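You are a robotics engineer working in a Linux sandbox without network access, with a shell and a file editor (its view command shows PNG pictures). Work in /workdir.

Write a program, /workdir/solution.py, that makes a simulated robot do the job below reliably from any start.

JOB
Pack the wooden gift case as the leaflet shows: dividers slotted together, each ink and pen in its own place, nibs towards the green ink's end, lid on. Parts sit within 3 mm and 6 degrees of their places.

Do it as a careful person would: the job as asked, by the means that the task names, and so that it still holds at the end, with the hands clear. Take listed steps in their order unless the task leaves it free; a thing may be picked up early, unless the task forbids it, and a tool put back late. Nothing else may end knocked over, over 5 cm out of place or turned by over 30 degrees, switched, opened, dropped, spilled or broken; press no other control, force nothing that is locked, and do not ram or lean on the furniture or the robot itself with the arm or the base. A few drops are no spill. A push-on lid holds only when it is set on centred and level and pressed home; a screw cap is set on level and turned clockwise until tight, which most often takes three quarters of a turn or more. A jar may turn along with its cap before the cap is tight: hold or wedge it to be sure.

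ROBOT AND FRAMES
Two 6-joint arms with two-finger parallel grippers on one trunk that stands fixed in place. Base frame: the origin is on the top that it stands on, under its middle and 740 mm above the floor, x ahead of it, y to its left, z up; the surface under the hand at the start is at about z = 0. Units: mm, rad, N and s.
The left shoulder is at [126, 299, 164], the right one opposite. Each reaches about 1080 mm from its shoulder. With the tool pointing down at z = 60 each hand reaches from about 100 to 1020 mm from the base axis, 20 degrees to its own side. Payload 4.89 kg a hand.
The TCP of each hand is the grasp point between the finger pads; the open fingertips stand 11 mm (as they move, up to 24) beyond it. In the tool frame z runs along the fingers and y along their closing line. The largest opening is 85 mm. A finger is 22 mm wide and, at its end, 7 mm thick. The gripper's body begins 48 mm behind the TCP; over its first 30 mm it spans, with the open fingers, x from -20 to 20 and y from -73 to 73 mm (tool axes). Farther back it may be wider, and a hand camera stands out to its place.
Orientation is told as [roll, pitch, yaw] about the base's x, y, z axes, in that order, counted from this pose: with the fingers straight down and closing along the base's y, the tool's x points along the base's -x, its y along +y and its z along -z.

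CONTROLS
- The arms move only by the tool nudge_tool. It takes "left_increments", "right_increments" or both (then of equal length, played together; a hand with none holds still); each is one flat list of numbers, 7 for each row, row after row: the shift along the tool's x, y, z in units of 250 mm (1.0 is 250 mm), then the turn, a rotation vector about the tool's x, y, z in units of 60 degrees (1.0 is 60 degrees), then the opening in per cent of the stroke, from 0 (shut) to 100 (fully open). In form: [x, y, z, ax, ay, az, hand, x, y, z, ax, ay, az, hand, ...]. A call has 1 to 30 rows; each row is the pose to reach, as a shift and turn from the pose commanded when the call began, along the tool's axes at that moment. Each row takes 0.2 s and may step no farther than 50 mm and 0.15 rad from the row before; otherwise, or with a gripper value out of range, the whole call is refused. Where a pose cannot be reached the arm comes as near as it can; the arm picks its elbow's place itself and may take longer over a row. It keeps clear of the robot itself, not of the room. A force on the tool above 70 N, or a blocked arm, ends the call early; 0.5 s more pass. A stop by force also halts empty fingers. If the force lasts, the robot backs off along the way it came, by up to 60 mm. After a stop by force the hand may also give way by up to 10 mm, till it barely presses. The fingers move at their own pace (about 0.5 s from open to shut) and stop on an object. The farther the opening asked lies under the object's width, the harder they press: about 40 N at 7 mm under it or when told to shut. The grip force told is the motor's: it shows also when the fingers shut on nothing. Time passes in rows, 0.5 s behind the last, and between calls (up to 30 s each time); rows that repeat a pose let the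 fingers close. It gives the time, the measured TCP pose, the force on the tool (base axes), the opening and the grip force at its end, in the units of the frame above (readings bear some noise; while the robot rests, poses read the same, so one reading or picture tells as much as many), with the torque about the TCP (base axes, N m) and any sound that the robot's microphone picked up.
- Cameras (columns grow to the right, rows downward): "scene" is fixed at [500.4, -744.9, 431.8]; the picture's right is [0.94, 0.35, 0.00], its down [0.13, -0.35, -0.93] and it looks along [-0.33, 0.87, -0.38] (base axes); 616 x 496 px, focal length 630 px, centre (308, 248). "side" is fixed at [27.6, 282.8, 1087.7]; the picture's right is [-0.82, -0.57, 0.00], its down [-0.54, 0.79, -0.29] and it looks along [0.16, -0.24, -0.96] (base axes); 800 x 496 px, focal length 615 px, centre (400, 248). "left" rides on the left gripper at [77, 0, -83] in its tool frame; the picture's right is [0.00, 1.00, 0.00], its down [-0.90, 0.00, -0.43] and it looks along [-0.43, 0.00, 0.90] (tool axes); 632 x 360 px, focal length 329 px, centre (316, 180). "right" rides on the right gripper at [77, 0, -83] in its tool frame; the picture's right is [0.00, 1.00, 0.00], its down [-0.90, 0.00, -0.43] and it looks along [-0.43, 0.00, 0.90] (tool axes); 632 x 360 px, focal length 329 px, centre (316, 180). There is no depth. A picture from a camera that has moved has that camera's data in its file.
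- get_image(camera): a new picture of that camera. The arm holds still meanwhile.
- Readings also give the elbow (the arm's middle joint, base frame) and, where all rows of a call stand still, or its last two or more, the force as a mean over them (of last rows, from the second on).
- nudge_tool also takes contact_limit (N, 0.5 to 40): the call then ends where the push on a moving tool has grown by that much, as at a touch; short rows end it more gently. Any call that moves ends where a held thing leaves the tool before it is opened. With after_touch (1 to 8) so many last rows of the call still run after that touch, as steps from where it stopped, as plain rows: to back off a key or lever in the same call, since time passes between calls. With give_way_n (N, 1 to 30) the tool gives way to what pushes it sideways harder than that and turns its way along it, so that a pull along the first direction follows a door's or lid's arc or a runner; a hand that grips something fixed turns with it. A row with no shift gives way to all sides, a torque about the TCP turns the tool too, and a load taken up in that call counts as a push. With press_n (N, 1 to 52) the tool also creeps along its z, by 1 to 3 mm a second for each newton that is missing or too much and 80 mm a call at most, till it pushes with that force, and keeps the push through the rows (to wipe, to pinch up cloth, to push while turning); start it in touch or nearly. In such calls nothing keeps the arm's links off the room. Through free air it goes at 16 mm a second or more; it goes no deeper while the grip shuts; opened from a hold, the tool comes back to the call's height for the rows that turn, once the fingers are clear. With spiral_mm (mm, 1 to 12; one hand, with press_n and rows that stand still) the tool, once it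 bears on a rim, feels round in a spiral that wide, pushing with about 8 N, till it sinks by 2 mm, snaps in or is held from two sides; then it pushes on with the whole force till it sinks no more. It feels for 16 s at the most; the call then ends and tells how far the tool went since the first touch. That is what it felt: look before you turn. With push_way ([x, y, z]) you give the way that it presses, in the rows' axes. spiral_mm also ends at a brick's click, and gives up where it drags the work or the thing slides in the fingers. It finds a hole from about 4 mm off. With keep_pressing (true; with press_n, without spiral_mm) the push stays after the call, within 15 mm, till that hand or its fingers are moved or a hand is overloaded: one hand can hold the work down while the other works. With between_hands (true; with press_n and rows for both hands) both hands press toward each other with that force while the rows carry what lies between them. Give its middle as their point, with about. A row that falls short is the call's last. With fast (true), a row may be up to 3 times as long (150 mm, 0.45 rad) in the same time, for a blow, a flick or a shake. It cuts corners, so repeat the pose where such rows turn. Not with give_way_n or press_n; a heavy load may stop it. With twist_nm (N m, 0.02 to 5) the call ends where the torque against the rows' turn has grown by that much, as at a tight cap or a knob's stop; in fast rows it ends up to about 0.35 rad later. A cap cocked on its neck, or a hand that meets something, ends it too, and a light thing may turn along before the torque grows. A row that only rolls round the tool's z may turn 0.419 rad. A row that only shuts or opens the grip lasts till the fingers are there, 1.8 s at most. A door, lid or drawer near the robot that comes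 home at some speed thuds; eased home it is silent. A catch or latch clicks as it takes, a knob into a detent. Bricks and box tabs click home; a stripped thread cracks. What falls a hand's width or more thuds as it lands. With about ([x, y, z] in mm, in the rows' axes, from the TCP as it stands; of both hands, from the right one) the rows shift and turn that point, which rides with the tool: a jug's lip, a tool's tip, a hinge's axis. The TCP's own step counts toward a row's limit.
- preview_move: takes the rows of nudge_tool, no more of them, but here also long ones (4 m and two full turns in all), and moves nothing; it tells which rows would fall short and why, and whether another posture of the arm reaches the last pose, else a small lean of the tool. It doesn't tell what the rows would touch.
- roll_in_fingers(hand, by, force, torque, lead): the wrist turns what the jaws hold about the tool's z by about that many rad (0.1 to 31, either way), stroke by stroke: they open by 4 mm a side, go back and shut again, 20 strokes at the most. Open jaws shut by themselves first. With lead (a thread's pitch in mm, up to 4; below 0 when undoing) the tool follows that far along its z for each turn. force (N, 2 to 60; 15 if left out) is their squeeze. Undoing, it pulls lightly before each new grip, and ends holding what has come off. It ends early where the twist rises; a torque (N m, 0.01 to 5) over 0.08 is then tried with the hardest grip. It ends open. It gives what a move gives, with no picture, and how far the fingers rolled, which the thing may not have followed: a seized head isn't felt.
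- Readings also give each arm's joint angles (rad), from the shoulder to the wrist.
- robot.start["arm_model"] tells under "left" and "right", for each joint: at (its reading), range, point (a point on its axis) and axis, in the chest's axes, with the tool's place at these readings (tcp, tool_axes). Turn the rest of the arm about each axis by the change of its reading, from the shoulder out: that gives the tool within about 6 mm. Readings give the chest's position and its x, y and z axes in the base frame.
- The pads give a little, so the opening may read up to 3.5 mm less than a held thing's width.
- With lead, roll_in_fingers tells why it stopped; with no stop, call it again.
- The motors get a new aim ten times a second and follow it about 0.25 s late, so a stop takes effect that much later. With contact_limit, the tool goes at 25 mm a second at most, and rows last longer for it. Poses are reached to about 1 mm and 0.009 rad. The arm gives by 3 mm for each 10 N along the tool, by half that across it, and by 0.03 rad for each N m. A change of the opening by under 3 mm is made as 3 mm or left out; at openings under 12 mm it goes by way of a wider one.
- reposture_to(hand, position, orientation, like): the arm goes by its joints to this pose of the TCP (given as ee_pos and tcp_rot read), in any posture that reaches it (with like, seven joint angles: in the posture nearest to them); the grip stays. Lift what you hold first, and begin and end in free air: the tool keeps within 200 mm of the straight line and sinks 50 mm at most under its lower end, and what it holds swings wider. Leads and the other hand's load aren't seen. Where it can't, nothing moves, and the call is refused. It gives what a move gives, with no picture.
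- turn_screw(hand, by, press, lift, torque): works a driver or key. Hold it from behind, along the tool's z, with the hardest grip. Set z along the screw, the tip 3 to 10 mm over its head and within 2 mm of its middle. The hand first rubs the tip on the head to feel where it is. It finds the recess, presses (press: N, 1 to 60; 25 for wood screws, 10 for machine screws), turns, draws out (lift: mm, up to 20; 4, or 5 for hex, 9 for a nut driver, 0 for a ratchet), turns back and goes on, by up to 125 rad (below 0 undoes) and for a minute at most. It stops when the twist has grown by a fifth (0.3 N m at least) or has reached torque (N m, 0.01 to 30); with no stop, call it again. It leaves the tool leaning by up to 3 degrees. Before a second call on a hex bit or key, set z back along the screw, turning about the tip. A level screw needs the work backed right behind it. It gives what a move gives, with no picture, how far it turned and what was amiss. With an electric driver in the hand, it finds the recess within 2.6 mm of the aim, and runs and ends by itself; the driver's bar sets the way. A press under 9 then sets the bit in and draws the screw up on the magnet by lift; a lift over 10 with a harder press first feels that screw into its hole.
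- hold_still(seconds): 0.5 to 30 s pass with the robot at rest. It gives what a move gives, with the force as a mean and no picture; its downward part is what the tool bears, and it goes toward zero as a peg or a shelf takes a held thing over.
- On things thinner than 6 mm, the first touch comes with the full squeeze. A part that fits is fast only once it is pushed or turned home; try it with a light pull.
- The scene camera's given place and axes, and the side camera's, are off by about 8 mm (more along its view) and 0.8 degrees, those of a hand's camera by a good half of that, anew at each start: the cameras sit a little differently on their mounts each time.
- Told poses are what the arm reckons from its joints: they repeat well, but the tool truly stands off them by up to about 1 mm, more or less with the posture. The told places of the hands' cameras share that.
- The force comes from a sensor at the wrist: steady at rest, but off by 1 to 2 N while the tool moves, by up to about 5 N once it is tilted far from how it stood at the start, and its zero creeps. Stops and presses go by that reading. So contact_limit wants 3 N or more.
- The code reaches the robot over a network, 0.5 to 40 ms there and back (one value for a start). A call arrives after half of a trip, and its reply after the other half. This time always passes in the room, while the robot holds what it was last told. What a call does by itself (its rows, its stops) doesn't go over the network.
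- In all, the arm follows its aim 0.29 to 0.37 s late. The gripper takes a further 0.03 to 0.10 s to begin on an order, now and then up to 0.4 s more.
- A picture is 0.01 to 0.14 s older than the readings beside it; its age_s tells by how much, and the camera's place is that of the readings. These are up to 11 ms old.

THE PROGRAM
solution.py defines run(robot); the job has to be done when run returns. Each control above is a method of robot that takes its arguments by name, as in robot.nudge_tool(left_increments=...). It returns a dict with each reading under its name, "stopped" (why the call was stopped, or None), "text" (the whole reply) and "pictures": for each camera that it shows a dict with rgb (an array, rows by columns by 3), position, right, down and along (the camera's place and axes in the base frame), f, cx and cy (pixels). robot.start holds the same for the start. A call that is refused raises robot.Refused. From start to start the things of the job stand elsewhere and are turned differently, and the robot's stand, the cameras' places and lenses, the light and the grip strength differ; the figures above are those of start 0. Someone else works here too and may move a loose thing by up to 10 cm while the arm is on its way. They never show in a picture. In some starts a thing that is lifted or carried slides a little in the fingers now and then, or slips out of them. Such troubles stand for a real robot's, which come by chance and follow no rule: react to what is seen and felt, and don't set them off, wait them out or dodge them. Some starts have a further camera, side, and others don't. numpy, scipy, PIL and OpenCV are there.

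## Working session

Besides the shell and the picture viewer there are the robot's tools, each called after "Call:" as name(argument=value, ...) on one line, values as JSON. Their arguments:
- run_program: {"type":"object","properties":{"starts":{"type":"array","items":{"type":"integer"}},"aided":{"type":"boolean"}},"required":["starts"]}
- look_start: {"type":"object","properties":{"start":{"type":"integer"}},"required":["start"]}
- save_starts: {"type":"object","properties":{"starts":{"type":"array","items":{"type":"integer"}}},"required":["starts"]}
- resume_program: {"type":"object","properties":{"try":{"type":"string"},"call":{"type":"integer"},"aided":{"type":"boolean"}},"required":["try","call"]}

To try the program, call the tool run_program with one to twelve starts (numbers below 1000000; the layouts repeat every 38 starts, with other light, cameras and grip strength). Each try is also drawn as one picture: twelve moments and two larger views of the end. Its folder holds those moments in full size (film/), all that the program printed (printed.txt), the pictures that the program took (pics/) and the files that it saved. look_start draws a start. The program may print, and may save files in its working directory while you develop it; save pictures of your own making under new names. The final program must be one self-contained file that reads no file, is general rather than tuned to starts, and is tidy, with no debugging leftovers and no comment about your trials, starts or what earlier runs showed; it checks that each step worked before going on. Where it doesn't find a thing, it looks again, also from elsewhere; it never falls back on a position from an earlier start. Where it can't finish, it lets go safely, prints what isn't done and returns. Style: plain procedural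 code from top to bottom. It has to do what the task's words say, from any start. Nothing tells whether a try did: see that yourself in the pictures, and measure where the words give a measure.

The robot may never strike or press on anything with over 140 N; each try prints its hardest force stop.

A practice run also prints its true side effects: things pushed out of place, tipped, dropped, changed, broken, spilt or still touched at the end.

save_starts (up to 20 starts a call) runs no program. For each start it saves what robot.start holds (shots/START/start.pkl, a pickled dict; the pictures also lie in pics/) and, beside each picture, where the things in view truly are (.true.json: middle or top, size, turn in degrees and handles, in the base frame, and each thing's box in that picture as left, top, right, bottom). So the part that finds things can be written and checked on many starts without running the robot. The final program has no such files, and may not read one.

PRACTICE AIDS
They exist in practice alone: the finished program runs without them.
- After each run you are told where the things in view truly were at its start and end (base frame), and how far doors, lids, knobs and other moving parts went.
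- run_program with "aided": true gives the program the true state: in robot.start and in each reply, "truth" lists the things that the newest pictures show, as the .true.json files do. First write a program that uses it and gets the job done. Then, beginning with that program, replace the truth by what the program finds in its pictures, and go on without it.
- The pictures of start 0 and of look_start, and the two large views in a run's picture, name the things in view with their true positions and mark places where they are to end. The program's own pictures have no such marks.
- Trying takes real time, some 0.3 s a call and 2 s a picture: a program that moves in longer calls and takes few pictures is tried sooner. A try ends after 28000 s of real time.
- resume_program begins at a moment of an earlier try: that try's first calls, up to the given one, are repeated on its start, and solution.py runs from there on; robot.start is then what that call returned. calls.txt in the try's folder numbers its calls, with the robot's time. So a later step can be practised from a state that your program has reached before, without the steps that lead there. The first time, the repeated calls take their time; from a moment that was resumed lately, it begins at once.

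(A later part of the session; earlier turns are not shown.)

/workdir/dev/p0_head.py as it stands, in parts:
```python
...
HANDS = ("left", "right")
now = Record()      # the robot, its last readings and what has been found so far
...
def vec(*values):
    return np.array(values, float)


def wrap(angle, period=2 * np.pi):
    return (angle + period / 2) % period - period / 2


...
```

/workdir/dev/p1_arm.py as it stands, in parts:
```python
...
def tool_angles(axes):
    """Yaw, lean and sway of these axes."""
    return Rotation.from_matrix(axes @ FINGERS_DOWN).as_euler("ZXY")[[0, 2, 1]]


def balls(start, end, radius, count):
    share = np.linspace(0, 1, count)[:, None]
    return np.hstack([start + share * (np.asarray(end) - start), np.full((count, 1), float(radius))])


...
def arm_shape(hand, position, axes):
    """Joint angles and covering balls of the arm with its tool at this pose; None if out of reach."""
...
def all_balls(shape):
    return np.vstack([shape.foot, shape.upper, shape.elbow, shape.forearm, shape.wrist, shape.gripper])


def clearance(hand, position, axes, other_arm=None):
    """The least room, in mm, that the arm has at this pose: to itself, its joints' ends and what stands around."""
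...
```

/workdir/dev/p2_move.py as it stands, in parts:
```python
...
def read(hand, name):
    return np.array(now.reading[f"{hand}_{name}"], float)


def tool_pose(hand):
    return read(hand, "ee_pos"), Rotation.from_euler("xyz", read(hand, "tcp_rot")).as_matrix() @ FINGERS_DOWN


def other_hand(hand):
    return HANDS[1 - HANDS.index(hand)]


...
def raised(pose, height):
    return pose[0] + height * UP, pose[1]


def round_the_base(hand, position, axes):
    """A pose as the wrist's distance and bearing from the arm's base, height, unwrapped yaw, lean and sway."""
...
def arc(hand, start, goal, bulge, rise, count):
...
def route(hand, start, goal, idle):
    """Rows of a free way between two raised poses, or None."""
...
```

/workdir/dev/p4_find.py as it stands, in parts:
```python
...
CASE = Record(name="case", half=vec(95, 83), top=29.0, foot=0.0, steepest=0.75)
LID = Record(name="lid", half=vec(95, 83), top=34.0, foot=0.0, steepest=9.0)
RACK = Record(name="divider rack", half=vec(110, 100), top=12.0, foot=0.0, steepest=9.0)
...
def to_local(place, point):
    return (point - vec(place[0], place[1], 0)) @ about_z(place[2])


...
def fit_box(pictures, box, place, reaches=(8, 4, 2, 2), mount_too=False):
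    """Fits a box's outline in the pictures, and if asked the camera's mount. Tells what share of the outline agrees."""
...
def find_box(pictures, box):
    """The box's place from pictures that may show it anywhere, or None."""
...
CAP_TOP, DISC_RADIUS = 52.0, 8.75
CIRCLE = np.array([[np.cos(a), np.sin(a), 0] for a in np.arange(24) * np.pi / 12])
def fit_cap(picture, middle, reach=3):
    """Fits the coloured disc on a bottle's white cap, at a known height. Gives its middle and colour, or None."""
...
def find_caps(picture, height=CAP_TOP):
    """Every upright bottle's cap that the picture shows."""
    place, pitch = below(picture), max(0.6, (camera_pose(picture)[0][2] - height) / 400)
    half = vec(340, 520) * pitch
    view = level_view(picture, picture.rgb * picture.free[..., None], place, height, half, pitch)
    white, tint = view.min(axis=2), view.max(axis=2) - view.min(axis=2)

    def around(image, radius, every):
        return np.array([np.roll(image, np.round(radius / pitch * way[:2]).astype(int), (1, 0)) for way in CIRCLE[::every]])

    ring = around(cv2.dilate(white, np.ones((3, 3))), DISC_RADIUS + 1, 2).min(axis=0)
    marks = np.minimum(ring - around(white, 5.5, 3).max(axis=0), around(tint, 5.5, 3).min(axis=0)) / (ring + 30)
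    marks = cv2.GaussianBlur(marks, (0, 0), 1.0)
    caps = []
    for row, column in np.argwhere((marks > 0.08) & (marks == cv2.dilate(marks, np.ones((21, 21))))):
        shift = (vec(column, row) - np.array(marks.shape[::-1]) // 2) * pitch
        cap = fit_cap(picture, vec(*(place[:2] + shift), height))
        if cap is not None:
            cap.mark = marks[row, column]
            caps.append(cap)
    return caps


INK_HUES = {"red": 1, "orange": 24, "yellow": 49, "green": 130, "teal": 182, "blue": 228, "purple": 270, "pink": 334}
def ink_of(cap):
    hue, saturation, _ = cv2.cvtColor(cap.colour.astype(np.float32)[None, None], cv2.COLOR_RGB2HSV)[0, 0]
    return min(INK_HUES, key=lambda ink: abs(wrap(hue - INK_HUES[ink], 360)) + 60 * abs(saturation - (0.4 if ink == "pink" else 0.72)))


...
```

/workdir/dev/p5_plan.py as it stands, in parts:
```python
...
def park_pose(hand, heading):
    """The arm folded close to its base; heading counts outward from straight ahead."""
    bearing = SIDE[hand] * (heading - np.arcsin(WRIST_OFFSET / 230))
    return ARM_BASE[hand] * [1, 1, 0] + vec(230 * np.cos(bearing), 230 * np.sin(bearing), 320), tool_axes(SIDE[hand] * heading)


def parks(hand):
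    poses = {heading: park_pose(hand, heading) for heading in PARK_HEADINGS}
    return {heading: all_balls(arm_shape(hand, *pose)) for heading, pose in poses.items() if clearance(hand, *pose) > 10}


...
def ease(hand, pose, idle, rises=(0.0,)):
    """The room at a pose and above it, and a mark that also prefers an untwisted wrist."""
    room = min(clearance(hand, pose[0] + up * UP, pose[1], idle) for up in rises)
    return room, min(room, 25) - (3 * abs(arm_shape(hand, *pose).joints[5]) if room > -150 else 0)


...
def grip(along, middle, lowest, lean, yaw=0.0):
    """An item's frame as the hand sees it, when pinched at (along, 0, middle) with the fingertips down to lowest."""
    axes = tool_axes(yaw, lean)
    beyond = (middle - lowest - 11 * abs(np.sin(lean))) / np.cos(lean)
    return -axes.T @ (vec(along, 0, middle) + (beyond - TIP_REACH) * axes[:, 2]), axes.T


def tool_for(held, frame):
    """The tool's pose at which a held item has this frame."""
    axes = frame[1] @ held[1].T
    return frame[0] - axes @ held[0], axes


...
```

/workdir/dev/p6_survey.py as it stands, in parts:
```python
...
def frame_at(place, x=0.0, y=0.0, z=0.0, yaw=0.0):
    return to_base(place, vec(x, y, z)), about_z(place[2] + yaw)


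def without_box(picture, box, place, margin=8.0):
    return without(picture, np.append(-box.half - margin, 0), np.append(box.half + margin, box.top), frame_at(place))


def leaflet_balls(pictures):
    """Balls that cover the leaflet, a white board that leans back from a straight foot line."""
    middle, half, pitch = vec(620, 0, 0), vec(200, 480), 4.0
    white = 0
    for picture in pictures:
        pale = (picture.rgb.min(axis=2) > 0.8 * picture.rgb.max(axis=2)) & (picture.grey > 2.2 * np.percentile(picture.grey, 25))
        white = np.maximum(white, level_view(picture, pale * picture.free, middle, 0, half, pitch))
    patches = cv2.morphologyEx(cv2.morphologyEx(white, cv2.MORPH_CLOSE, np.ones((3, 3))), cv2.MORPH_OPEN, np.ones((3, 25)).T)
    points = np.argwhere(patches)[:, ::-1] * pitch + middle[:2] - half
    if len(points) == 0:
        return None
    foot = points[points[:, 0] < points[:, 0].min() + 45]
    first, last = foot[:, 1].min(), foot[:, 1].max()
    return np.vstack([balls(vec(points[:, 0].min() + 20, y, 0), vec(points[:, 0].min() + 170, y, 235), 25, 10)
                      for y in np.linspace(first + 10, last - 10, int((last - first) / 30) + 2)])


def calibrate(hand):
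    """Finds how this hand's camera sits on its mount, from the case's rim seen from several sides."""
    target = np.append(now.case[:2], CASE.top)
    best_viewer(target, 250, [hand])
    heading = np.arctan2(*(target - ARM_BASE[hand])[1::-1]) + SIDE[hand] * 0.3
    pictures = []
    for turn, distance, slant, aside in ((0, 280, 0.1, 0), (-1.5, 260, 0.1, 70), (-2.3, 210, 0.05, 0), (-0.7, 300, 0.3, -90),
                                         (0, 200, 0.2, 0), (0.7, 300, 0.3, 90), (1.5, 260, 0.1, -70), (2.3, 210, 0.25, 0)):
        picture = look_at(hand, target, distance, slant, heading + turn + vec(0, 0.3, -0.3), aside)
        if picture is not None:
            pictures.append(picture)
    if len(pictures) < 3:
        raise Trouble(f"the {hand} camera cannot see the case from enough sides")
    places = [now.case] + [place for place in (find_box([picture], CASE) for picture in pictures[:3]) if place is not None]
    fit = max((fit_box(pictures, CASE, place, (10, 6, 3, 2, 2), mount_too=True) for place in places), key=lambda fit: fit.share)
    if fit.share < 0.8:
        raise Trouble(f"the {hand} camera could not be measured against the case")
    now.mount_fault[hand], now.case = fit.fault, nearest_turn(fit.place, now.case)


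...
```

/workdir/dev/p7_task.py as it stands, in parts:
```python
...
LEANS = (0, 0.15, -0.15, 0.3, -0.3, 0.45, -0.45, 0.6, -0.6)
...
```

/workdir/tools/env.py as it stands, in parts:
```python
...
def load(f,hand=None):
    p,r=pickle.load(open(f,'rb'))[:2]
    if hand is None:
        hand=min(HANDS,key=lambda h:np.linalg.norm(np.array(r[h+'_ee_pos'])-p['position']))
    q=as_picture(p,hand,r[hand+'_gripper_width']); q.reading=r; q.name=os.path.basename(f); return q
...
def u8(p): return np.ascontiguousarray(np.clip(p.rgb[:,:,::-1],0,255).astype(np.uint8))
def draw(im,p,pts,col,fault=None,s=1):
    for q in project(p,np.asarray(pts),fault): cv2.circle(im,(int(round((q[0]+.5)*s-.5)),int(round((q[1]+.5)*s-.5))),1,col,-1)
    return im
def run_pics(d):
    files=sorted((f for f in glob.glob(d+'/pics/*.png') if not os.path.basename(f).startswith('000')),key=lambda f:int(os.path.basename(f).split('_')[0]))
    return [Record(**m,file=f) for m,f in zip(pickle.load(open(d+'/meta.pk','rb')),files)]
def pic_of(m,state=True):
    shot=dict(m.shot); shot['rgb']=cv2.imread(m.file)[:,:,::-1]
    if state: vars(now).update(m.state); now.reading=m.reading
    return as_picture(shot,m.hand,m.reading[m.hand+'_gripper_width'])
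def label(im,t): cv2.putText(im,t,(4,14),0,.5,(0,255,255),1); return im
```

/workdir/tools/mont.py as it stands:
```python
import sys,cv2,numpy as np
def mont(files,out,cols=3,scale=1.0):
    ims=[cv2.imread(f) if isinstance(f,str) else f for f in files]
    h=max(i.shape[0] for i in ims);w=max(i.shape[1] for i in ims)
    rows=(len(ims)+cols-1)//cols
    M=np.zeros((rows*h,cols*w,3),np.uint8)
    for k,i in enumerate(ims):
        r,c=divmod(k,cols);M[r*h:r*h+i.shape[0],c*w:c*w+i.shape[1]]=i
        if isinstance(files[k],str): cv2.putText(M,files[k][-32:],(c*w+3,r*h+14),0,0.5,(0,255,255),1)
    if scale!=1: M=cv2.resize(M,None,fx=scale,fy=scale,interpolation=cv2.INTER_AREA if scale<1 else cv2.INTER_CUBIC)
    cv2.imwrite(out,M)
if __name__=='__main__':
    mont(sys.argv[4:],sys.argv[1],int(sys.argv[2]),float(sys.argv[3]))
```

View /workdir/view/a.png

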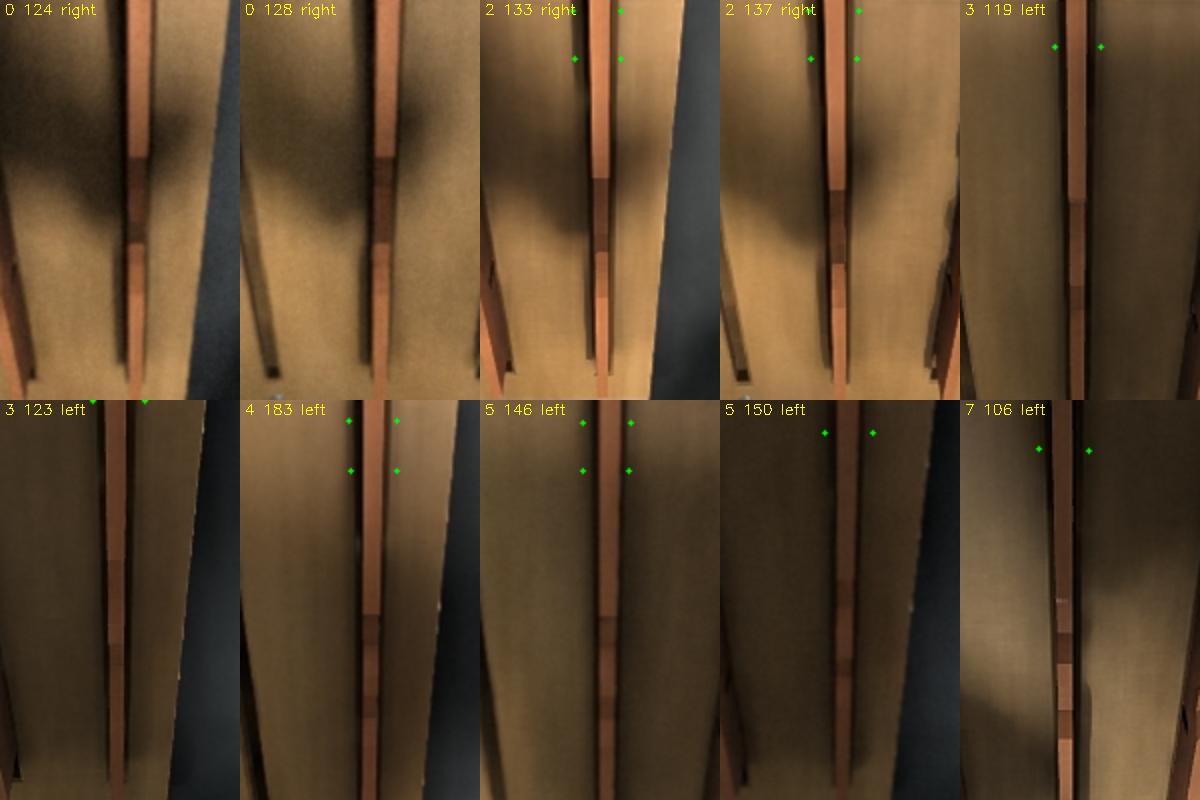

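```bash
cd /workdir && cat > /tmp/t9.py <<'EOF'
exec(open('tools/env.py').read())
ims=[]
for s in (0,1,2,3,4,5,7):
  prev=None; print('start',s)
  for m in run_pics(f'runs/011_start{s}'):
    if m.tag not in('set_divider',) or m.reading[m.hand+'_gripper_force']<10: continue
    p=pic_of(m); P,R=tool_pose(m.hand)
    f=fit_box([p],CASE,now.case,(8,4,2,2)); c=f.place
    k=min([k for k in m.truth if 'divider' in k['name']],key=lambda k:np.linalg.norm(np.array(k['centre'])-P))
    tc=[k for k in m.truth if 'case' in k['name']][0]
    print('  ',m.n,m.hand,k['name'][:4],'case',c.round(3),f'{f.share:.2f}','err',(c[:2]-tc['centre'][:2]).round(1),'moved',None if prev is None else (to_local(prev,np.append(c[:2],0))[:2].round(1),round((c[2]-prev[2])*1000,1)),'div in tool',((np.array(k['centre'])-P)@R).round(1),'yaw',round(wrap(tool_angles(R)[0]-c[2]),2))
    prev=c
    if s in(4,5) and len(ims)<8 and 'long' in k['name']: ims.append(label(np.ascontiguousarray(u8(p)[:,166:466]),f'{s} {m.n}'))
mont(ims,'view/a.png',4)
EOF
python3 /tmp/t9.py
```

```text
start 0
   69 left long case [213.016  95.971   1.114] 0.98 err [ 0. -0.] moved None div in tool [-16.6  -0.3  19.6] yaw -3.14
   90 left long case [213.829  98.571   1.109] 1.00 err [-0.2  0.6] moved (array([2.7, 0.4]), np.float64(-5.0)) div in tool [-16.7  -0.1  20.3] yaw -3.13
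   109 left notc case [215.142 101.429   1.108] 0.99 err [0.1 0.4] moved (array([3.1, 0.1]), np.float64(-1.1)) div in tool [-7.8  0.3 21.1] yaw -1.57
start 1
   65 right long case [ 3.26098e+02 -1.21852e+02  4.90000e-02] 1.00 err [0.1 0.1] moved None div in tool [-17.7   0.1  20.3] yaw -0.0
   84 right long case [ 3.24267e+02 -1.21763e+02  5.00000e-02] 1.00 err [0.3 0.2] moved (array([-1.8,  0.2]), np.float64(2.0)) div in tool [-17.8  -0.   19. ] yaw 0.0
   103 right notc case [ 3.23289e+02 -1.21515e+02  4.90000e-02] 0.99 err [0.3 0.5] moved (array([-1. ,  0.3]), np.float64(-1.2)) div in tool [-6.  -0.2 20.2] yaw 1.57
   122 right notc case [ 3.23811e+02 -1.23531e+02  5.00000e-02] 0.98 err [-0.2  0.5] moved (array([ 0.4, -2. ]), np.float64(0.4)) div in tool [-5.7 -0.1 19.9] yaw 1.57
   142 right notc case [ 3.24274e+02 -1.24976e+02  4.40000e-02] 0.98 err [0.3 0. ] moved (array([ 0.4, -1.5]), np.float64(-5.7)) div in tool [-5.8 -0.3 20.5] yaw 1.57
start 2
   68 left long case [299.028 141.826   1.609] 0.99 err [-1.  -0.2] moved None div in tool [-17.    0.6  20.3] yaw -3.14
   89 left long case [297.935 143.536   1.591] 0.98 err [-1.1  0.5] moved (array([1.8, 1. ]), np.float64(-17.4)) div in tool [-16.4   0.3  20.3] yaw -3.12
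   99 left long case [295.57  144.747   1.571] 0.98 err [-0.4 -0.3] moved (array([1.3, 2.3]), np.float64(-20.2)) div in tool [-16.4   0.9  16.2] yaw -3.12
   118 left notc case [294.981 144.988   1.571] 0.98 err [-1. -0.] moved (array([0.2, 0.6]), np.float64(-0.1)) div in tool [-8.8  0.5 22.2] yaw -1.57
start 3
   67 left long case [391.44  102.42    2.909] 0.98 err [0.4 0.4] moved None div in tool [-16.2   0.2  20.4] yaw 3.14
   86 left long case [389.589 103.32    2.908] 0.98 err [0.6 1.3] moved (array([ 2. , -0.5]), np.float64(-1.6)) div in tool [-16.6  -0.7  27.9] yaw -3.14
   106 left notc case [387.517 104.055   2.913] 0.98 err [0.5 1.1] moved (array([ 2.2, -0.2]), np.float64(5.3)) div in tool [-5.3 -0.3 19.3] yaw 1.56
start 4
   67 left long case [333.202  61.272   2.927] 1.00 err [ 0.2 -0.7] moved None div in tool [-17.3  -0.1  20.2] yaw -3.14
   77 left long case [329.106  61.684   2.919] 1.00 err [ 0.1 -0.3] moved (array([4.1, 0.5]), np.float64(-7.7)) div in tool [-17.9  -0.1  17.2] yaw -3.13
   92 left long case [329.537  61.556   2.92 ] 1.00 err [ 0.5 -0.4] moved (array([-0.4,  0. ]), np.float64(0.9)) div in tool [-18.6   0.6  20.6] yaw -3.14
   102 left long case [325.061  62.289   2.919] 1.00 err [ 0.1 -0.7] moved (array([4.5, 0.3]), np.float64(-1.2)) div in tool [-17.8  -0.2  20.5] yaw -3.14
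   118 left notc case [325.282  62.367   2.919] 0.89 err [ 0.3 -0.6] moved (array([-0.2, -0.1]), np.float64(0.9)) div in tool [-6.1 -0.2 19.9] yaw 1.57
   127 left notc case [323.227  62.8     2.913] 0.89 err [ 0.2 -1.2] moved (array([2.1, 0. ]), np.float64(-6.3)) div in tool [-6.5  0.2 21.4] yaw 1.58
   135 left notc case [322.754  62.603   2.914] 0.90 err [ 0.8 -1.4] moved (array([0.4, 0.3]), np.float64(1.3)) div in tool [-6.6 -0.4 20.7] yaw 1.57
   153 left notc case [321.585  63.314   2.91 ] 0.90 err [ 0.6 -0.7] moved (array([ 1.3, -0.4]), np.float64(-4.1)) div in tool [-5.9 -0.3 20.9] yaw 1.58
   162 left notc case [321.538  63.56    2.901] 0.89 err [ 0.5 -1.4] moved (array([ 0.1, -0.2]), np.float64(-9.1)) div in tool [-5.7  0.2 20.8] yaw 1.58
   171 left notc case [321.106  64.733   2.888] 0.89 err [ 0.1 -1.3] moved (array([ 0.7, -1. ]), np.float64(-13.4)) div in tool [-5.2 -0.5 20.5] yaw 1.58
start 5
   67 left long case [ 4.29757e+02  4.57460e+01 -8.00000e-03] 1.00 err [-0.2 -1.3] moved None div in tool [-18.1   0.3  20.5] yaw 0.01
   77 left long case [ 4.25886e+02  4.48520e+01 -5.00000e-03] 1.00 err [-0.1 -1.1] moved (array([-3.9, -0.9]), np.float64(3.4)) div in tool [-17.9   0.   16.4] yaw -0.0
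   92 left long case [4.2416e+02 4.5202e+01 1.0000e-03] 1.00 err [ 0.2 -0.8] moved (array([-1.7,  0.3]), np.float64(5.4)) div in tool [-19.    0.3  20.1] yaw -0.0
   102 left long case [ 4.19915e+02  4.45200e+01 -1.10000e-02] 1.00 err [-0.1 -1.5] moved (array([-4.2, -0.7]), np.float64(-11.9)) div in tool [-18.9  -0.3  16.4] yaw 0.01
   118 left notc case [ 4.1973e+02  4.4551e+01 -1.1000e-02] 0.94 err [-0.3 -1.4] moved (array([-0.2,  0. ]), np.float64(-0.3)) div in tool [-6.4 -0.1 20.3] yaw -1.57
   126 left notc case [ 4.19819e+02  4.45730e+01 -1.10000e-02] 0.94 err [-0.2 -1.4] moved (array([0.1, 0. ]), np.float64(0.7)) div in tool [-5.5  0.1 20.4] yaw -1.57
   134 left notc case [ 4.19764e+02  4.43910e+01 -1.20000e-02] 0.94 err [-0.2 -1.6] moved (array([-0.1, -0.2]), np.float64(-1.0)) div in tool [-5.9  0.2 19.4] yaw -1.57
start 7
   75 left long case [363.378 156.074   2.755] 0.98 err [0.4 0.1] moved None div in tool [-17.5  -0.6  20.2] yaw 3.14
   94 left long case [361.76  156.569   2.754] 1.00 err [ 0.8 -0.4] moved (array([1.7, 0.2]), np.float64(-0.9)) div in tool [-19.   -0.   20.6] yaw -3.14
   118 left notc case [362.014 156.535   2.756] 0.98 err [ 1.  -0.5] moved (array([-0.2, -0.1]), np.float64(1.9)) div in tool [-4.5  0.1 19.7] yaw -1.57
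```

```bash
cd /workdir && for s in 0 1 2 7; do echo == $s; grep -n "case \[" runs/011_start$s/log.txt | cut -c1-140; grep -B2 -A1 "TROUBLE" runs/011_start$s/log.txt | tail -12 | cut -c1-150; done; tail -3 runs/011_start6/log.txt | cut -c1-600; grep -h "lid\|short" runs/011_start[03]/log.txt | tail -14 | cut -c1-330
```

```text
== 0
2:[57 83s] case [212.79  95.89   1.12] rack [275.23 350.43   1.57] rest [440.22 390.08   1.57] lid [ 392.15 -157.94    1.75] {'long': [-80, 
--
[188 350s] cap [-0.62  0.04  0.  ] 8.71
[190 352s] cap [ 55.36 -36.89   0.  ] 8.87
[190 352s] TROUBLE it is not where it was seen before
[193 360s] red right 0.5 3.25 0.15
--
[331 606s] short -0.5
[336 615s] pink left 0.5 0.75 0.0
[338 617s] TROUBLE it is not where it was seen before
[338 617s] pink left 0.5 0.15 0.0
[340 619s] TROUBLE it is not where it was seen before
[344 624s] lid left 0.5 0.15 [-0.  0.  0.]
== 1
2:[56 80s] case [ 3.2596e+02 -1.2181e+02  5.0000e-02] rack [324.99  99.83   1.57] rest [489.39 139.36   1.57] lid [ 442.71 -401.44    1.64] 
[349 601s] width 22.0
[355 613s] short -0.6
[361 619s] TROUBLE neither hand can make this move
[363 621s] TROUBLE neither hand can make this move
== 2
2:[56 83s] case [299.38 142.24   1.61] rack [274.67 350.58   1.57] rest [438.81 390.4    1.57] lid [ 3.3037e+02 -1.9261e+02  1.7000e-01] {'l
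[137 260s] notched 40 right 2.7 5.62 -0.45
[139 261s] end None
[139 261s] TROUBLE it is not where it was seen before
[143 276s] pen 0.093423046 0.14902923 [417.61 389.98   4.71]
--
[361 649s] lid [-0.03 -0.16 -3.14] 0.97 0.57
[363 651s] lid [-0.7  -0.61 -3.14] 0.69 0.34
[363 651s] TROUBLE it is not where it was seen before
[368 658s] lid left 0.5 0.15 [-0.  0.  0.]
[370 660s] lid [-0.39 -0.23 -3.14] 0.93 0.55
[372 661s] lid [-1.03 -0.86 -3.14] 0.61 0.3
[372 661s] TROUBLE it is not where it was seen before
== 7
2:[64 94s] case [362.67 156.43   2.75] rack [325.3  400.44   1.57] rest [490.31 440.48   1.57] lid [ 485.69 -195.27    1.32] {'long': [-80, 
--
[124 225s] short -0.7
[130 236s] notched 80 right 2.7 10.24 -0.45
[130 236s] TROUBLE no free way for the right arm
[130 236s] notched 80 right 2.7 8.64 -0.45
[130 236s] TROUBLE no free way for the right arm
[132 242s] pen 0.108930044 0.1767069 [471.11 441.35   4.71]
--
[332 573s] width 21.8
[338 584s] short -0.4
[344 590s] TROUBLE neither hand can make this move
[346 592s] TROUBLE neither hand can make this move
[168 301s] short -1.63
[190 334s] short 30.0
[210 370s] short -0.5
[229 403s] short -0.6
[248 438s] short -0.3
[267 470s] short -0.9
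[286 500s] short -0.7
[306 532s] short -0.6
[325 563s] short -0.6
[333 573s] lid right 0.5 0.15 [-0.  0.  0.]
[335 575s] lid [-0.17  0.36  0.  ] 0.93 0.54
[337 576s] lid [-0.12  0.26 -0.  ] 1.0 0.46
[347 593s] short -0.2 clock: 593.3
[348 596s] short -0.7 clock: 596.2tail: cannot open 'runs/011_start6/log.txt' for reading: No such file or directory
```

```bash
cd /workdir && cat > /tmp/t9.py <<'EOF'
exec(open('tools/env.py').read())
ims=[]
for s,ns in ((0,(338,)),(2,(363,361,372)),(0,(361,362,363,364,365)),(3,(350,351,352,353,354,355))):
  for m in run_pics(f'runs/011_start{s}'):
    if m.n not in ns: continue
    p=pic_of(m); P,R=tool_pose(m.hand)
    ims.append(label(u8(p),f'{s} {m.n} {m.hand} {m.tag} {tool_angles(R).round(2)}'))
mont(ims,'view/a.png',2)
m=run_pics('runs/011_start6')[-1]; p=pic_of(m); print(m.n,now.case,now.aim,now.parked)
EOF
python3 /tmp/t9.py
```

```text
22 [126.98538236 171.23832363   1.84422989] {'left': (array([ 76.21778571,  92.89200724, 222.27095992]), array([[-9.42946925e-01,  3.02470200e-01, -1.39150550e-01],
       [ 2.99138552e-01,  9.53158657e-01,  4.47738908e-02],
       [ 1.46175319e-01,  5.94108541e-04, -9.89258522e-01]])), 'right': (array([ 252.56542478, -545.51      ,  319.985     ]), array([[-3.63056615e-01,  9.31767056e-01, -2.19021729e-04],
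       [ 9.31766888e-01,  3.63056681e-01,  5.58596610e-04],
       [ 5.99999220e-04, -1.27500056e-06, -9.99999820e-01]]))} {'left': None, 'right': 1.2}
```

View /workdir/view/a.png

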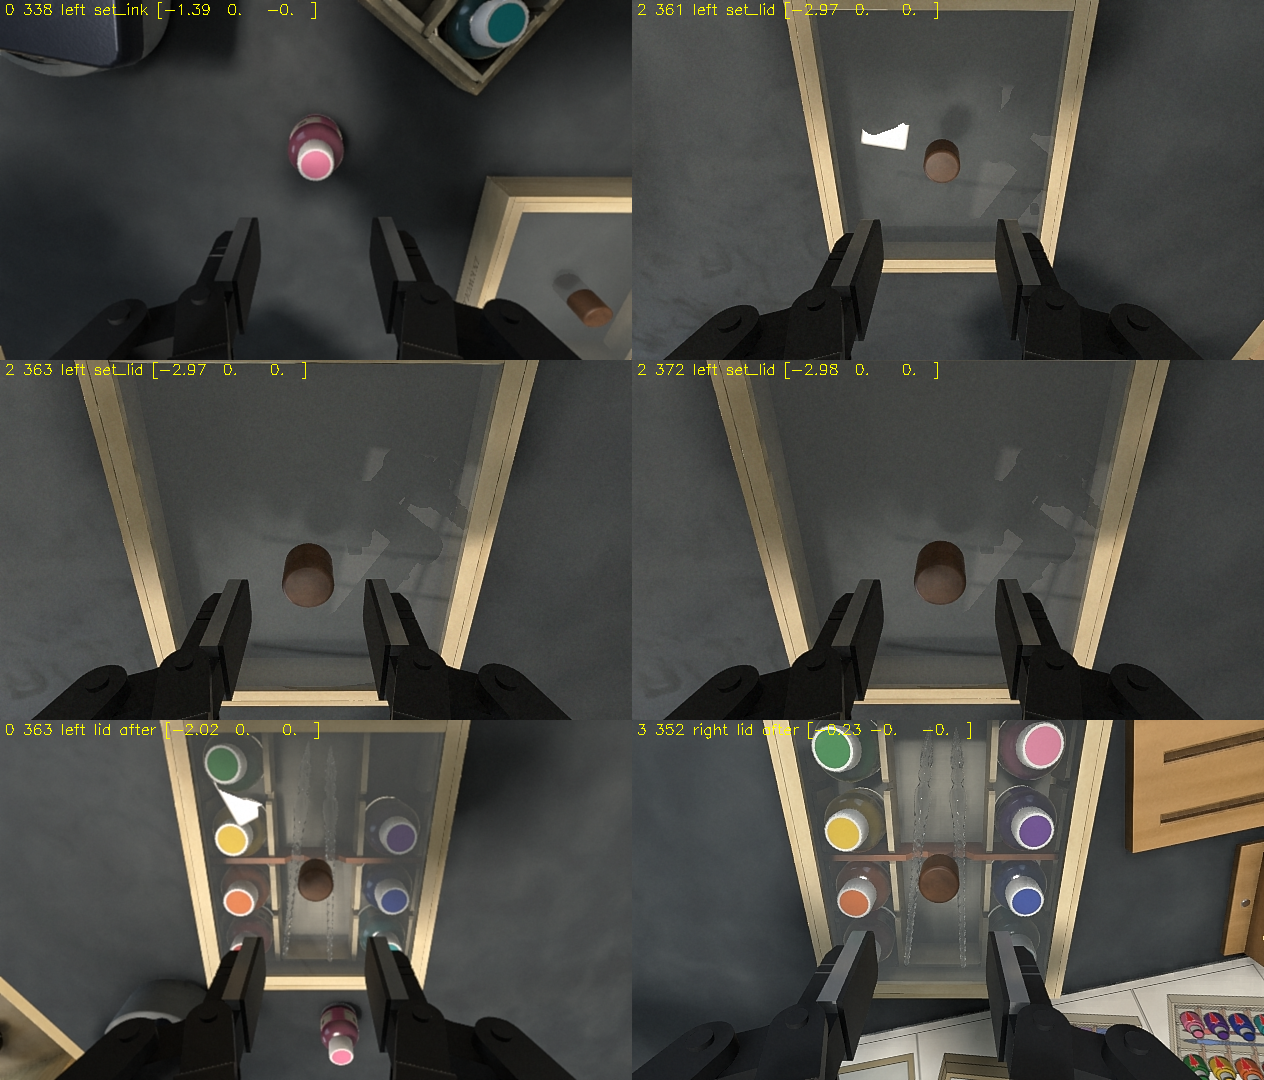

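```bash
cd /workdir && cat > /tmp/t9.py <<'EOF'
exec(open('tools/env.py').read())
for m in run_pics('runs/011_start0'):
    if m.n==338:
        p=pic_of(m); print([(c.middle.round(),c.colour.round(2),c.mark,ink_of(c)) for c in find_caps(p)]); print(fit_cap(p,now.inks['pink']))
# hue statistics
import collections
H=collections.defaultdict(list); miss=collections.Counter(); tot=collections.Counter()
for s in (0,1,2,3,4,5,7):
  for m in run_pics(f'runs/011_start{s}'):
    if m.tag not in ('set_ink','') or m.reading[m.hand+'_gripper_force']>10 or (m.tag=='' and m.n>40): continue
    p=pic_of(m)
    if m.hand not in now.mount_fault: continue
    for c in find_caps(p):
        k=min([k for k in m.truth if 'ink' in k['name']],key=lambda k:np.hypot(*(np.array(k['centre'])-c.middle)[:2]),default=None)
        if k is None or np.hypot(*(np.array(k['centre'])-c.middle)[:2])>12: continue
        h=cv2.cvtColor(c.colour.astype(np.float32)[None,None],cv2.COLOR_RGB2HSV)[0,0]
        H[k['name'].split()[1]].append([wrap(h[0]-INK_HUES[k['name'].split()[1]],360),h[1],h[2],c.mark,ink_of(c)==k['name'].split()[1]])
for k,v in H.items():
    v=np.array(v,float); print(k,len(v),v.min(0).round(2),v.max(0).round(2))
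EOF
python3 /tmp/t9.py
```

```text
[(array([237.,  21.,  52.]), array([0.09, 0.57, 0.58], dtype=float32), np.float32(0.44916427), 'teal')]
namespace(middle=array([155.73737385, -72.9705551 ,  52.        ]), colour=array([0.9893688 , 0.5527654 , 0.67292243], dtype=float32), ring=array([216.83057, 201.37305, 197.14307], dtype=float32), radius=np.float64(8.836664301059221))
red 20 [-0.75  0.75  0.71  0.46  1.  ] [1.14 0.82 0.87 0.65 1.  ]
orange 26 [-1.4   0.75  0.82  0.52  1.  ] [5.02 0.87 1.   0.68 1.  ]
purple 28 [-9.94  0.49  0.53  0.29  1.  ] [8.85 0.71 0.73 0.43 1.  ]
pink 28 [-5.19  0.31  0.86  0.1   1.  ] [12.02  0.47  1.04  0.34  1.  ]
yellow 25 [-3.3   0.75  0.88  0.32  1.  ] [3.15 0.91 1.   0.72 1.  ]
green 22 [-5.02  0.49  0.5   0.26  1.  ] [5.96 0.72 0.64 0.43 1.  ]
teal 31 [-5.9   0.71  0.57  0.11  1.  ] [2.95 0.85 0.79 0.53 1.  ]
blue 21 [-0.83  0.58  0.61  0.35  1.  ] [1.63 0.8  0.71 0.54 1.  ]
```

```bash
cd /workdir && cat > /tmp/t10.py <<'EOF'
exec(open('tools/env.py').read())
for s in (1,7):
    m=run_pics(f'runs/011_start{s}')[-1]; p=pic_of(m)
    print(s,now.lid,now.case,now.bounds,now.tall_things[:,:2].min(0),now.tall_things[:,:2].max(0))
    for hand in HANDS:
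      idle=list(parks(other_hand(hand)).values())[0]
      for lean in (0,.15,-.15):
        for yaw in np.radians([0,90]):
            h=grip(0,-7,-14.5,lean,yaw)
            print(hand,lean,round(yaw,1),[round(ease(hand,tool_for(h,f),idle,(0,85))[0]) for f in [frame_at(now.lid,z=52,yaw=t) for t in (0,np.pi)]+[frame_at(now.case,z=81,yaw=t) for t in (0,np.pi)]])
ims=[]
for s in (1,7):
    ms=run_pics(f'runs/011_start{s}'); pic_of(ms[-1]); tall=now.tall_things; 
    for m in ms[:2]+[m for m in ms if m.hand=='right'][:1]:
        p=pic_of(m,False); im=u8(p); draw(im,p,tall[:,:3],(0,255,0)); ims.append(im)
mont(ims,'view/a.png',2)
EOF
python3 /tmp/t10.py; cat runs/011_start6/calls.txt | tail -3
```

```text
1 [ 442.70611528 -401.43614861    1.63917373] [ 3.24226755e+02 -1.26779549e+02  4.37948643e-02] [767.05605593 674.26026273] [ 440. -438.] [ 590. -350.]
left 0 0.0 [-200, -200, 40, 40]
left 0 1.6 [-200, -200, 40, 40]
left 0.15 0.0 [-30, -200, 55, 16]
left 0.15 1.6 [-26, -200, 55, 33]
left -0.15 0.0 [-200, -30, 16, 59]
left -0.15 1.6 [-200, -26, 33, 55]
right 0 0.0 [-30, -30, 60, 60]
right 0 1.6 [-28, -10, 60, 60]
right 0.15 0.0 [-30, -28, 60, 59]
right 0.15 1.6 [-8, -12, 59, 59]
right -0.15 0.0 [-28, -30, 59, 60]
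right -0.15 1.6 [-32, -7, 59, 59]
7 [ 485.69294541 -195.27228519    1.32088658] [360.7524588  153.19036878   2.7701612 ] [764.31540088 968.70373777] [ 440. -202.] [ 590. -106.]
left 0 0.0 [-37, -37, -23, 60]
left 0 1.6 [-30, -27, 60, 60]
left 0.15 0.0 [-34, -30, -23, 60]
left 0.15 1.6 [-27, -33, 59, 59]
left -0.15 0.0 [-30, -34, -24, 60]
left -0.15 1.6 [-33, -25, 59, 59]
right 0 0.0 [-37, -37, 60, 48]
right 0 1.6 [-30, -27, 60, 60]
right 0.15 0.0 [-34, -30, 36, 59]
right 0.15 1.6 [-27, -33, 60, 60]
right -0.15 0.0 [-30, -34, 59, 35]
right -0.15 1.6 [-33, -25, 60, 60]
21 33.8 s nudge_tool
22 33.9 s get_image
23 35.5 s nudge_tool
```

View /workdir/view/a.png

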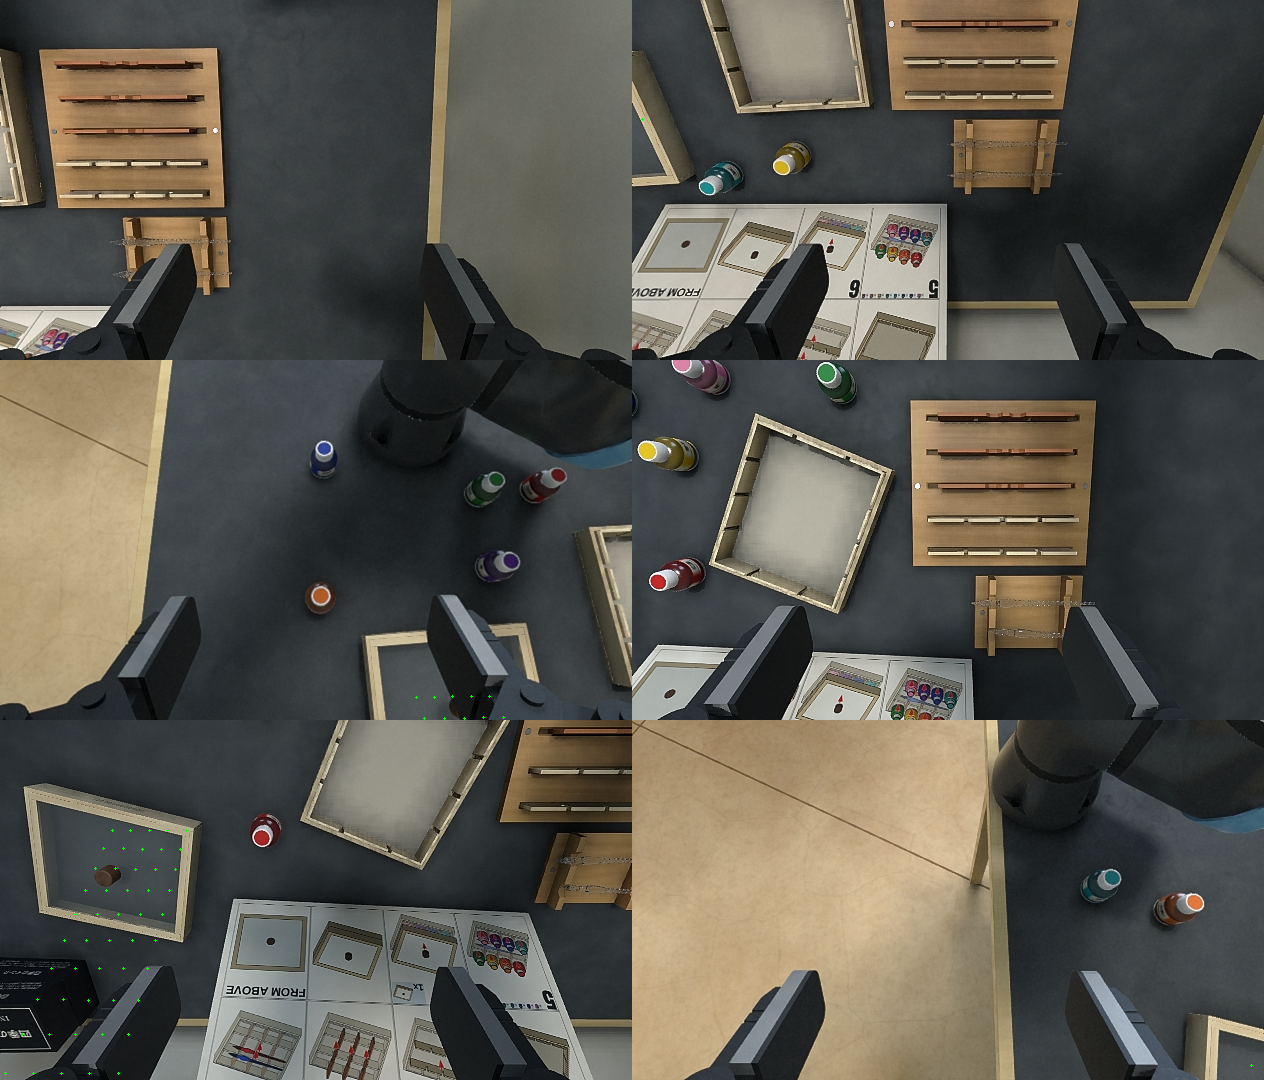

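```bash
cd /workdir && python3 - <<'EOF'
s=open('dev/p6_survey.py').read()
i=s.index("    patches = cv2.morphologyEx(cv2"); j=s.index("    foot = points[")
s=s[:i]+'''    patches = cv2.morphologyEx(cv2.morphologyEx(white, cv2.MORPH_CLOSE, np.ones((4, 4))), cv2.MORPH_OPEN, np.ones((25, 3)))
    count, labels, stats, _ = cv2.connectedComponentsWithStats(patches)
    if count < 2:
        return None
    points = np.argwhere(labels == 1 + np.argmax(stats[1:, cv2.CC_STAT_AREA]))[:, ::-1] * pitch + middle[:2] - half
'''+s[j:]
open('dev/p6_survey.py','w').write(s)
s=open('dev/p4_find.py').read()
i=s.index("    white, tint = view.min(axis=2)"); j=s.index("    caps = []")
s=s[:i]+'''    white = view.min(axis=2)
    tint = 1 - (white + 10) / (view.max(axis=2) + 10)

    def around(image, radius, every):
        return np.array([np.roll(image, np.round(radius / pitch * way[:2]).astype(int), (1, 0)) for way in CIRCLE[::every]])

    ring = np.median(around(cv2.dilate(white, np.ones((3, 3))), DISC_RADIUS + 1, 2), axis=0)
    ring_tint = np.sort(around(cv2.erode(tint, np.ones((3, 3))), DISC_RADIUS + 1, 2), axis=0)[-2]
    marks = np.minimum((ring - around(white, 5.5, 3).max(axis=0)) / (ring + 30), around(tint, 5.5, 3).min(axis=0) - ring_tint)
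    marks = cv2.GaussianBlur(marks, (0, 0), 1.0)
'''+s[j:]
open('dev/p4_find.py','w').write(s)
EOF
cat > /tmp/t9.py <<'EOF'
exec(open('tools/env.py').read())
import collections,time
for s in (0,1,2,3,4,5,7):
    ms=run_pics(f'runs/011_start{s}'); pic_of(ms[-1]); old=now.tall_things; pic_of(ms[5]); now.mount_fault={}
    left=[pic_of(m,False) for m in ms[:4] if m.hand=='left']
    b=leaflet_balls([without_box(p,CASE,now.case) for p in left]); print(s,b[:,:2].min(0),b[:,:2].max(0),'old',old[:,:2].min(0),old[:,:2].max(0))
for s in (1,3,6,7,8,10,17,25):
    now.mount_fault={}
    b=leaflet_balls([load(f'runs/006_start{s}/sL{k}.pkl') for k in (0,1)]); print(s,b[:,:2].min(0),b[:,:2].max(0))
H=collections.defaultdict(list); fp=0; t=time.time(); n=0
for s in (0,1,2,3,4,5,7):
  for m in run_pics(f'runs/011_start{s}'):
    if m.tag not in ('set_ink','') or m.reading[m.hand+'_gripper_force']>10 or (m.tag=='' and m.n>40): continue
    p=pic_of(m); n+=1
    if m.hand not in now.mount_fault: continue
    for c in find_caps(p):
        k=min([k for k in m.truth if 'ink' in k['name']],key=lambda k:np.hypot(*(np.array(k['centre'])-c.middle)[:2]),default=None)
        if k is None or np.hypot(*(np.array(k['centre'])-c.middle)[:2])>12: print('fp',s,m.n,c.middle.round(),round(c.mark,2),ink_of(c)); continue
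        H[k['name'].split()[1]].append([c.mark,ink_of(c)==k['name'].split()[1]])
for k,v in H.items():
    v=np.array(v,float); print(k,len(v),np.sort(v[:,0])[:4].round(2),v[:,1].min())
print((time.time()-t)/n)
EOF
python3 /tmp/t9.py
```

```text
0 [ 544. -114.] [694. 326.] old [ 540. -118.] [690. 314.]
1 [ 596. -382.] [746.  50.] old [ 440. -438.] [ 590. -350.]
2 [ 540. -198.] [690. 226.] old [ 536. -202.] [686. 222.]
3 [592. -78.] [742. 106.] old [576. -74.] [726. 334.]
4 [ 572. -102.] [722. 342.] old [ 568. -106.] [718. 334.]
5 [ 592. -106.] [742. 330.] old [ 588. -110.] [738. 318.]
7 [564. -98.] [714. 378.] old [ 440. -202.] [ 590. -106.]Traceback (most recent call last):
  File "/tmp/t9.py", line 9, in <module>
    b=leaflet_balls([load(f'runs/006_start{s}/sL{k}.pkl') for k in (0,1)]); print(s,b[:,:2].min(0),b[:,:2].max(0))
                                                                                    ~^^^^^^
TypeError: 'NoneType' object is not subscriptable
```

```bash
cd /workdir && python3 - <<'EOF'
s=open('dev/p6_survey.py').read()
i=s.index("    patches = cv2.morphologyEx(cv2"); j=s.index("    foot = points[")
s=s[:i]+'''    patches = cv2.morphologyEx(cv2.morphologyEx(white, cv2.MORPH_CLOSE, np.ones((4, 4))), cv2.MORPH_OPEN, np.ones((20, 3)))
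    points = np.argwhere(patches)[:, ::-1] * pitch + middle[:2] - half
    if len(points) == 0:
        return None
'''+s[j:]
open('dev/p6_survey.py','w').write(s)
EOF
cat > /tmp/t9.py <<'EOF'
exec(open('tools/env.py').read())
import collections,time
for s in (0,1,2,3,4,5,7):
    ms=run_pics(f'runs/011_start{s}'); pic_of(ms[-1]); old=now.tall_things; lid=now.lid; pic_of(ms[5]); now.mount_fault={}
    left=[pic_of(m,False) for m in ms[:4] if m.hand=='left']; right=[pic_of(m,False) for m in ms if m.hand=='right' and m.tag==''][:5]
    t=time.time(); l=find_box([without_box(without_box(p,CASE,now.case),RACK,now.rack) for p in right+left],LID)
    b=leaflet_balls([without_box(without_box(p,CASE,now.case),LID,l) for p in left+right]); print(s,b[:,:2].min(0),b[:,:2].max(0),'lid',l.round(1),round(time.time()-t,1))
H=collections.defaultdict(list); fp=0; t=time.time(); n=0
for s in (0,1,2,3,4,5,7):
  for m in run_pics(f'runs/011_start{s}'):
    if m.tag not in ('set_ink','') or m.reading[m.hand+'_gripper_force']>10 or (m.tag=='' and m.n>40): continue
    p=pic_of(m); n+=1
    if m.hand not in now.mount_fault: continue
    for c in find_caps(p):
        k=min([k for k in m.truth if 'ink' in k['name']],key=lambda k:np.hypot(*(np.array(k['centre'])-c.middle)[:2]),default=None)
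        if k is None or np.hypot(*(np.array(k['centre'])-c.middle)[:2])>12: print('fp',s,m.n,c.middle.round(),round(c.mark,2),ink_of(c)); continue
        H[k['name'].split()[1]].append([c.mark,ink_of(c)==k['name'].split()[1]])
for k,v in H.items():
    v=np.array(v,float); print(k,len(v),np.sort(v[:,0])[:4].round(2),v[:,1].min())
print((time.time()-t)/n)
EOF
python3 /tmp/t9.py
```

```text
0 [ 544. -110.] [694. 330.] lid [ 387.6 -154.2    1.8] 0.9
1 [ 588. -374.] [738.  94.] lid [ 440.9 -401.7    1.6] 1.2
2 [440. -66.] [590.  26.] lid [ 3.312e+02 -1.903e+02  2.000e-01] 1.2
3 [580. -74.] [730. 342.] lid [ 473. -242.    1.] 0.9
4 [512. -90.] [662. -26.] lid [ 495.3 -242.2    1.5] 3.1
5 [ 588. -102.] [738. 330.] lid [ 428.  -213.5    1.5] 0.9
7 [564. -90.] [714. 382.] lid [ 482.3 -200.7    1.3] 2.5
red 23 [0.57 0.58 0.58 0.61] 1.0
orange 27 [0.58 0.61 0.62 0.63] 1.0
purple 30 [0.4  0.41 0.44 0.46] 1.0
blue 24 [0.38 0.53 0.54 0.54] 1.0
pink 35 [0.25 0.26 0.26 0.26] 1.0
yellow 26 [0.53 0.55 0.55 0.59] 1.0
green 23 [0.4  0.43 0.45 0.47] 1.0
teal 32 [0.56 0.56 0.57 0.58] 1.0
0.15354429284731547
```

```bash
cd /workdir && python3 - <<'EOF'
s=open('dev/p6_survey.py').read()
i=s.index("    patches = cv2.morphologyEx(cv2"); j=s.index("def calibrate")
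s=s[:i]+'''    patches = cv2.morphologyEx(cv2.morphologyEx(white, cv2.MORPH_CLOSE, np.ones((4, 4))), cv2.MORPH_OPEN, np.ones((20, 3)))
    wide = np.flatnonzero(patches.sum(axis=0) * pitch > 180)
    if len(wide) == 0:
        return None
    foot = wide[0] * pitch + middle[0] - half[0]
    span = np.flatnonzero(patches[:, wide[0]:wide[0] + 10].any(axis=1)) * pitch + middle[1] - half[1]
    return np.vstack([balls(vec(foot + 16, y, 0), vec(foot + 166, y, 235), 25, 10)
                      for y in np.linspace(span[0] + 10, span[-1] - 10, int(np.ptp(span) / 30) + 2)])


'''+s[j:]
open('dev/p6_survey.py','w').write(s)
EOF
cat > /tmp/t9.py <<'EOF'
exec(open('tools/env.py').read())
for s in (0,1,2,3,4,5,7):
    ms=run_pics(f'runs/011_start{s}'); pic_of(ms[-1]); l=now.lid; pic_of(ms[5]); now.mount_fault={}
    left=[pic_of(m,False) for m in ms[:4] if m.hand=='left']
    b=leaflet_balls([without_box(without_box(p,CASE,now.case,20),LID,l,20) for p in left]); print(s,b[:,:2].min(0),b[:,:2].max(0))
EOF
python3 /tmp/t9.py; cat > /tmp/t11.py <<'EOF'
exec(open('tools/env.py').read())
import time
m=[m for m in run_pics('runs/011_start7') if m.n<130][-1]; p=pic_of(m); print(m.n,m.hand,now.aim['left'][0],now.parked)
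for h in HANDS: print(h,list(parks(h)))
now.aim['left']=park_pose('left',2.7); now.aim['right']=park_pose('right',1.2)
idle=all_balls(arm_shape('left',*now.aim['left']))
for turn in (0,np.pi):
    goal=raised(tool_for(grip(72-77.5,-9,-18.5,-0.45),frame_at(now.rack,0,80,33,turn)),85)
    t=time.time(); print(turn,clearance('right',*goal,idle),clearance('right',*now.aim['right'],idle),route('right',now.aim['right'],goal,idle) is not None,time.time()-t)
    if clearance('right',*goal,idle)>0:
        print(round_the_base('right',*now.aim['right']).round(2),round_the_base('right',*goal).round(2))
        print([round(clearance('right',*q,idle)) for q in arc('right',now.aim['right'],goal,0,0,16)])
for lean in LEANS:
    print(lean,[round(ease('left',tool_for(grip(72-77.5,-9,-18.5,lean),frame_at(now.rack,0,80,33,turn)),None,(0,85))[0]) for turn in (0,np.pi)])
EOF
python3 /tmp/t11.py
```

```text
0 [ 540. -106.] [690. 326.]
1 [ 592. -374.] [742.  54.]
2 [ 536. -190.] [686. 230.]
3 [588. -74.] [738. 342.]
4 [572. -98.] [722. 342.]
5 [ 592. -102.] [742. 330.]
7 [572. -82.] [722. 382.]
128 left [318.38757563 166.01111934 122.72324984] {'left': 1.2, 'right': 1.2}
left [1.2, 0.5, 1.6, 2.25, 2.7]
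right [1.2, 0.5, 1.6, 2.25, 2.7]
0 11.699768131633135 59.9536970865438 False 0.056417226791381836
[230.    -0.58 320.    -1.2    0.     0.  ] [ 7.2544e+02  1.3100e+00  1.2590e+02  1.5700e+00 -4.5000e-01  0.0000e+00]
[60, 60, 60, 60, 60, 60, 47, -16, -31, -30, 20, 59, 59, 44, 1, 12]
3.141592653589793 -200.0 59.9536970865438 False 0.0007641315460205078
0 [-29, -30]
0.15 [-43, -34]
-0.15 [-31, -45]
0.3 [-53, -32]
-0.3 [-26, -36]
0.45 [-61, -24]
-0.45 [-17, -38]
0.6 [-61, -11]
-0.6 [-3, -37]
```

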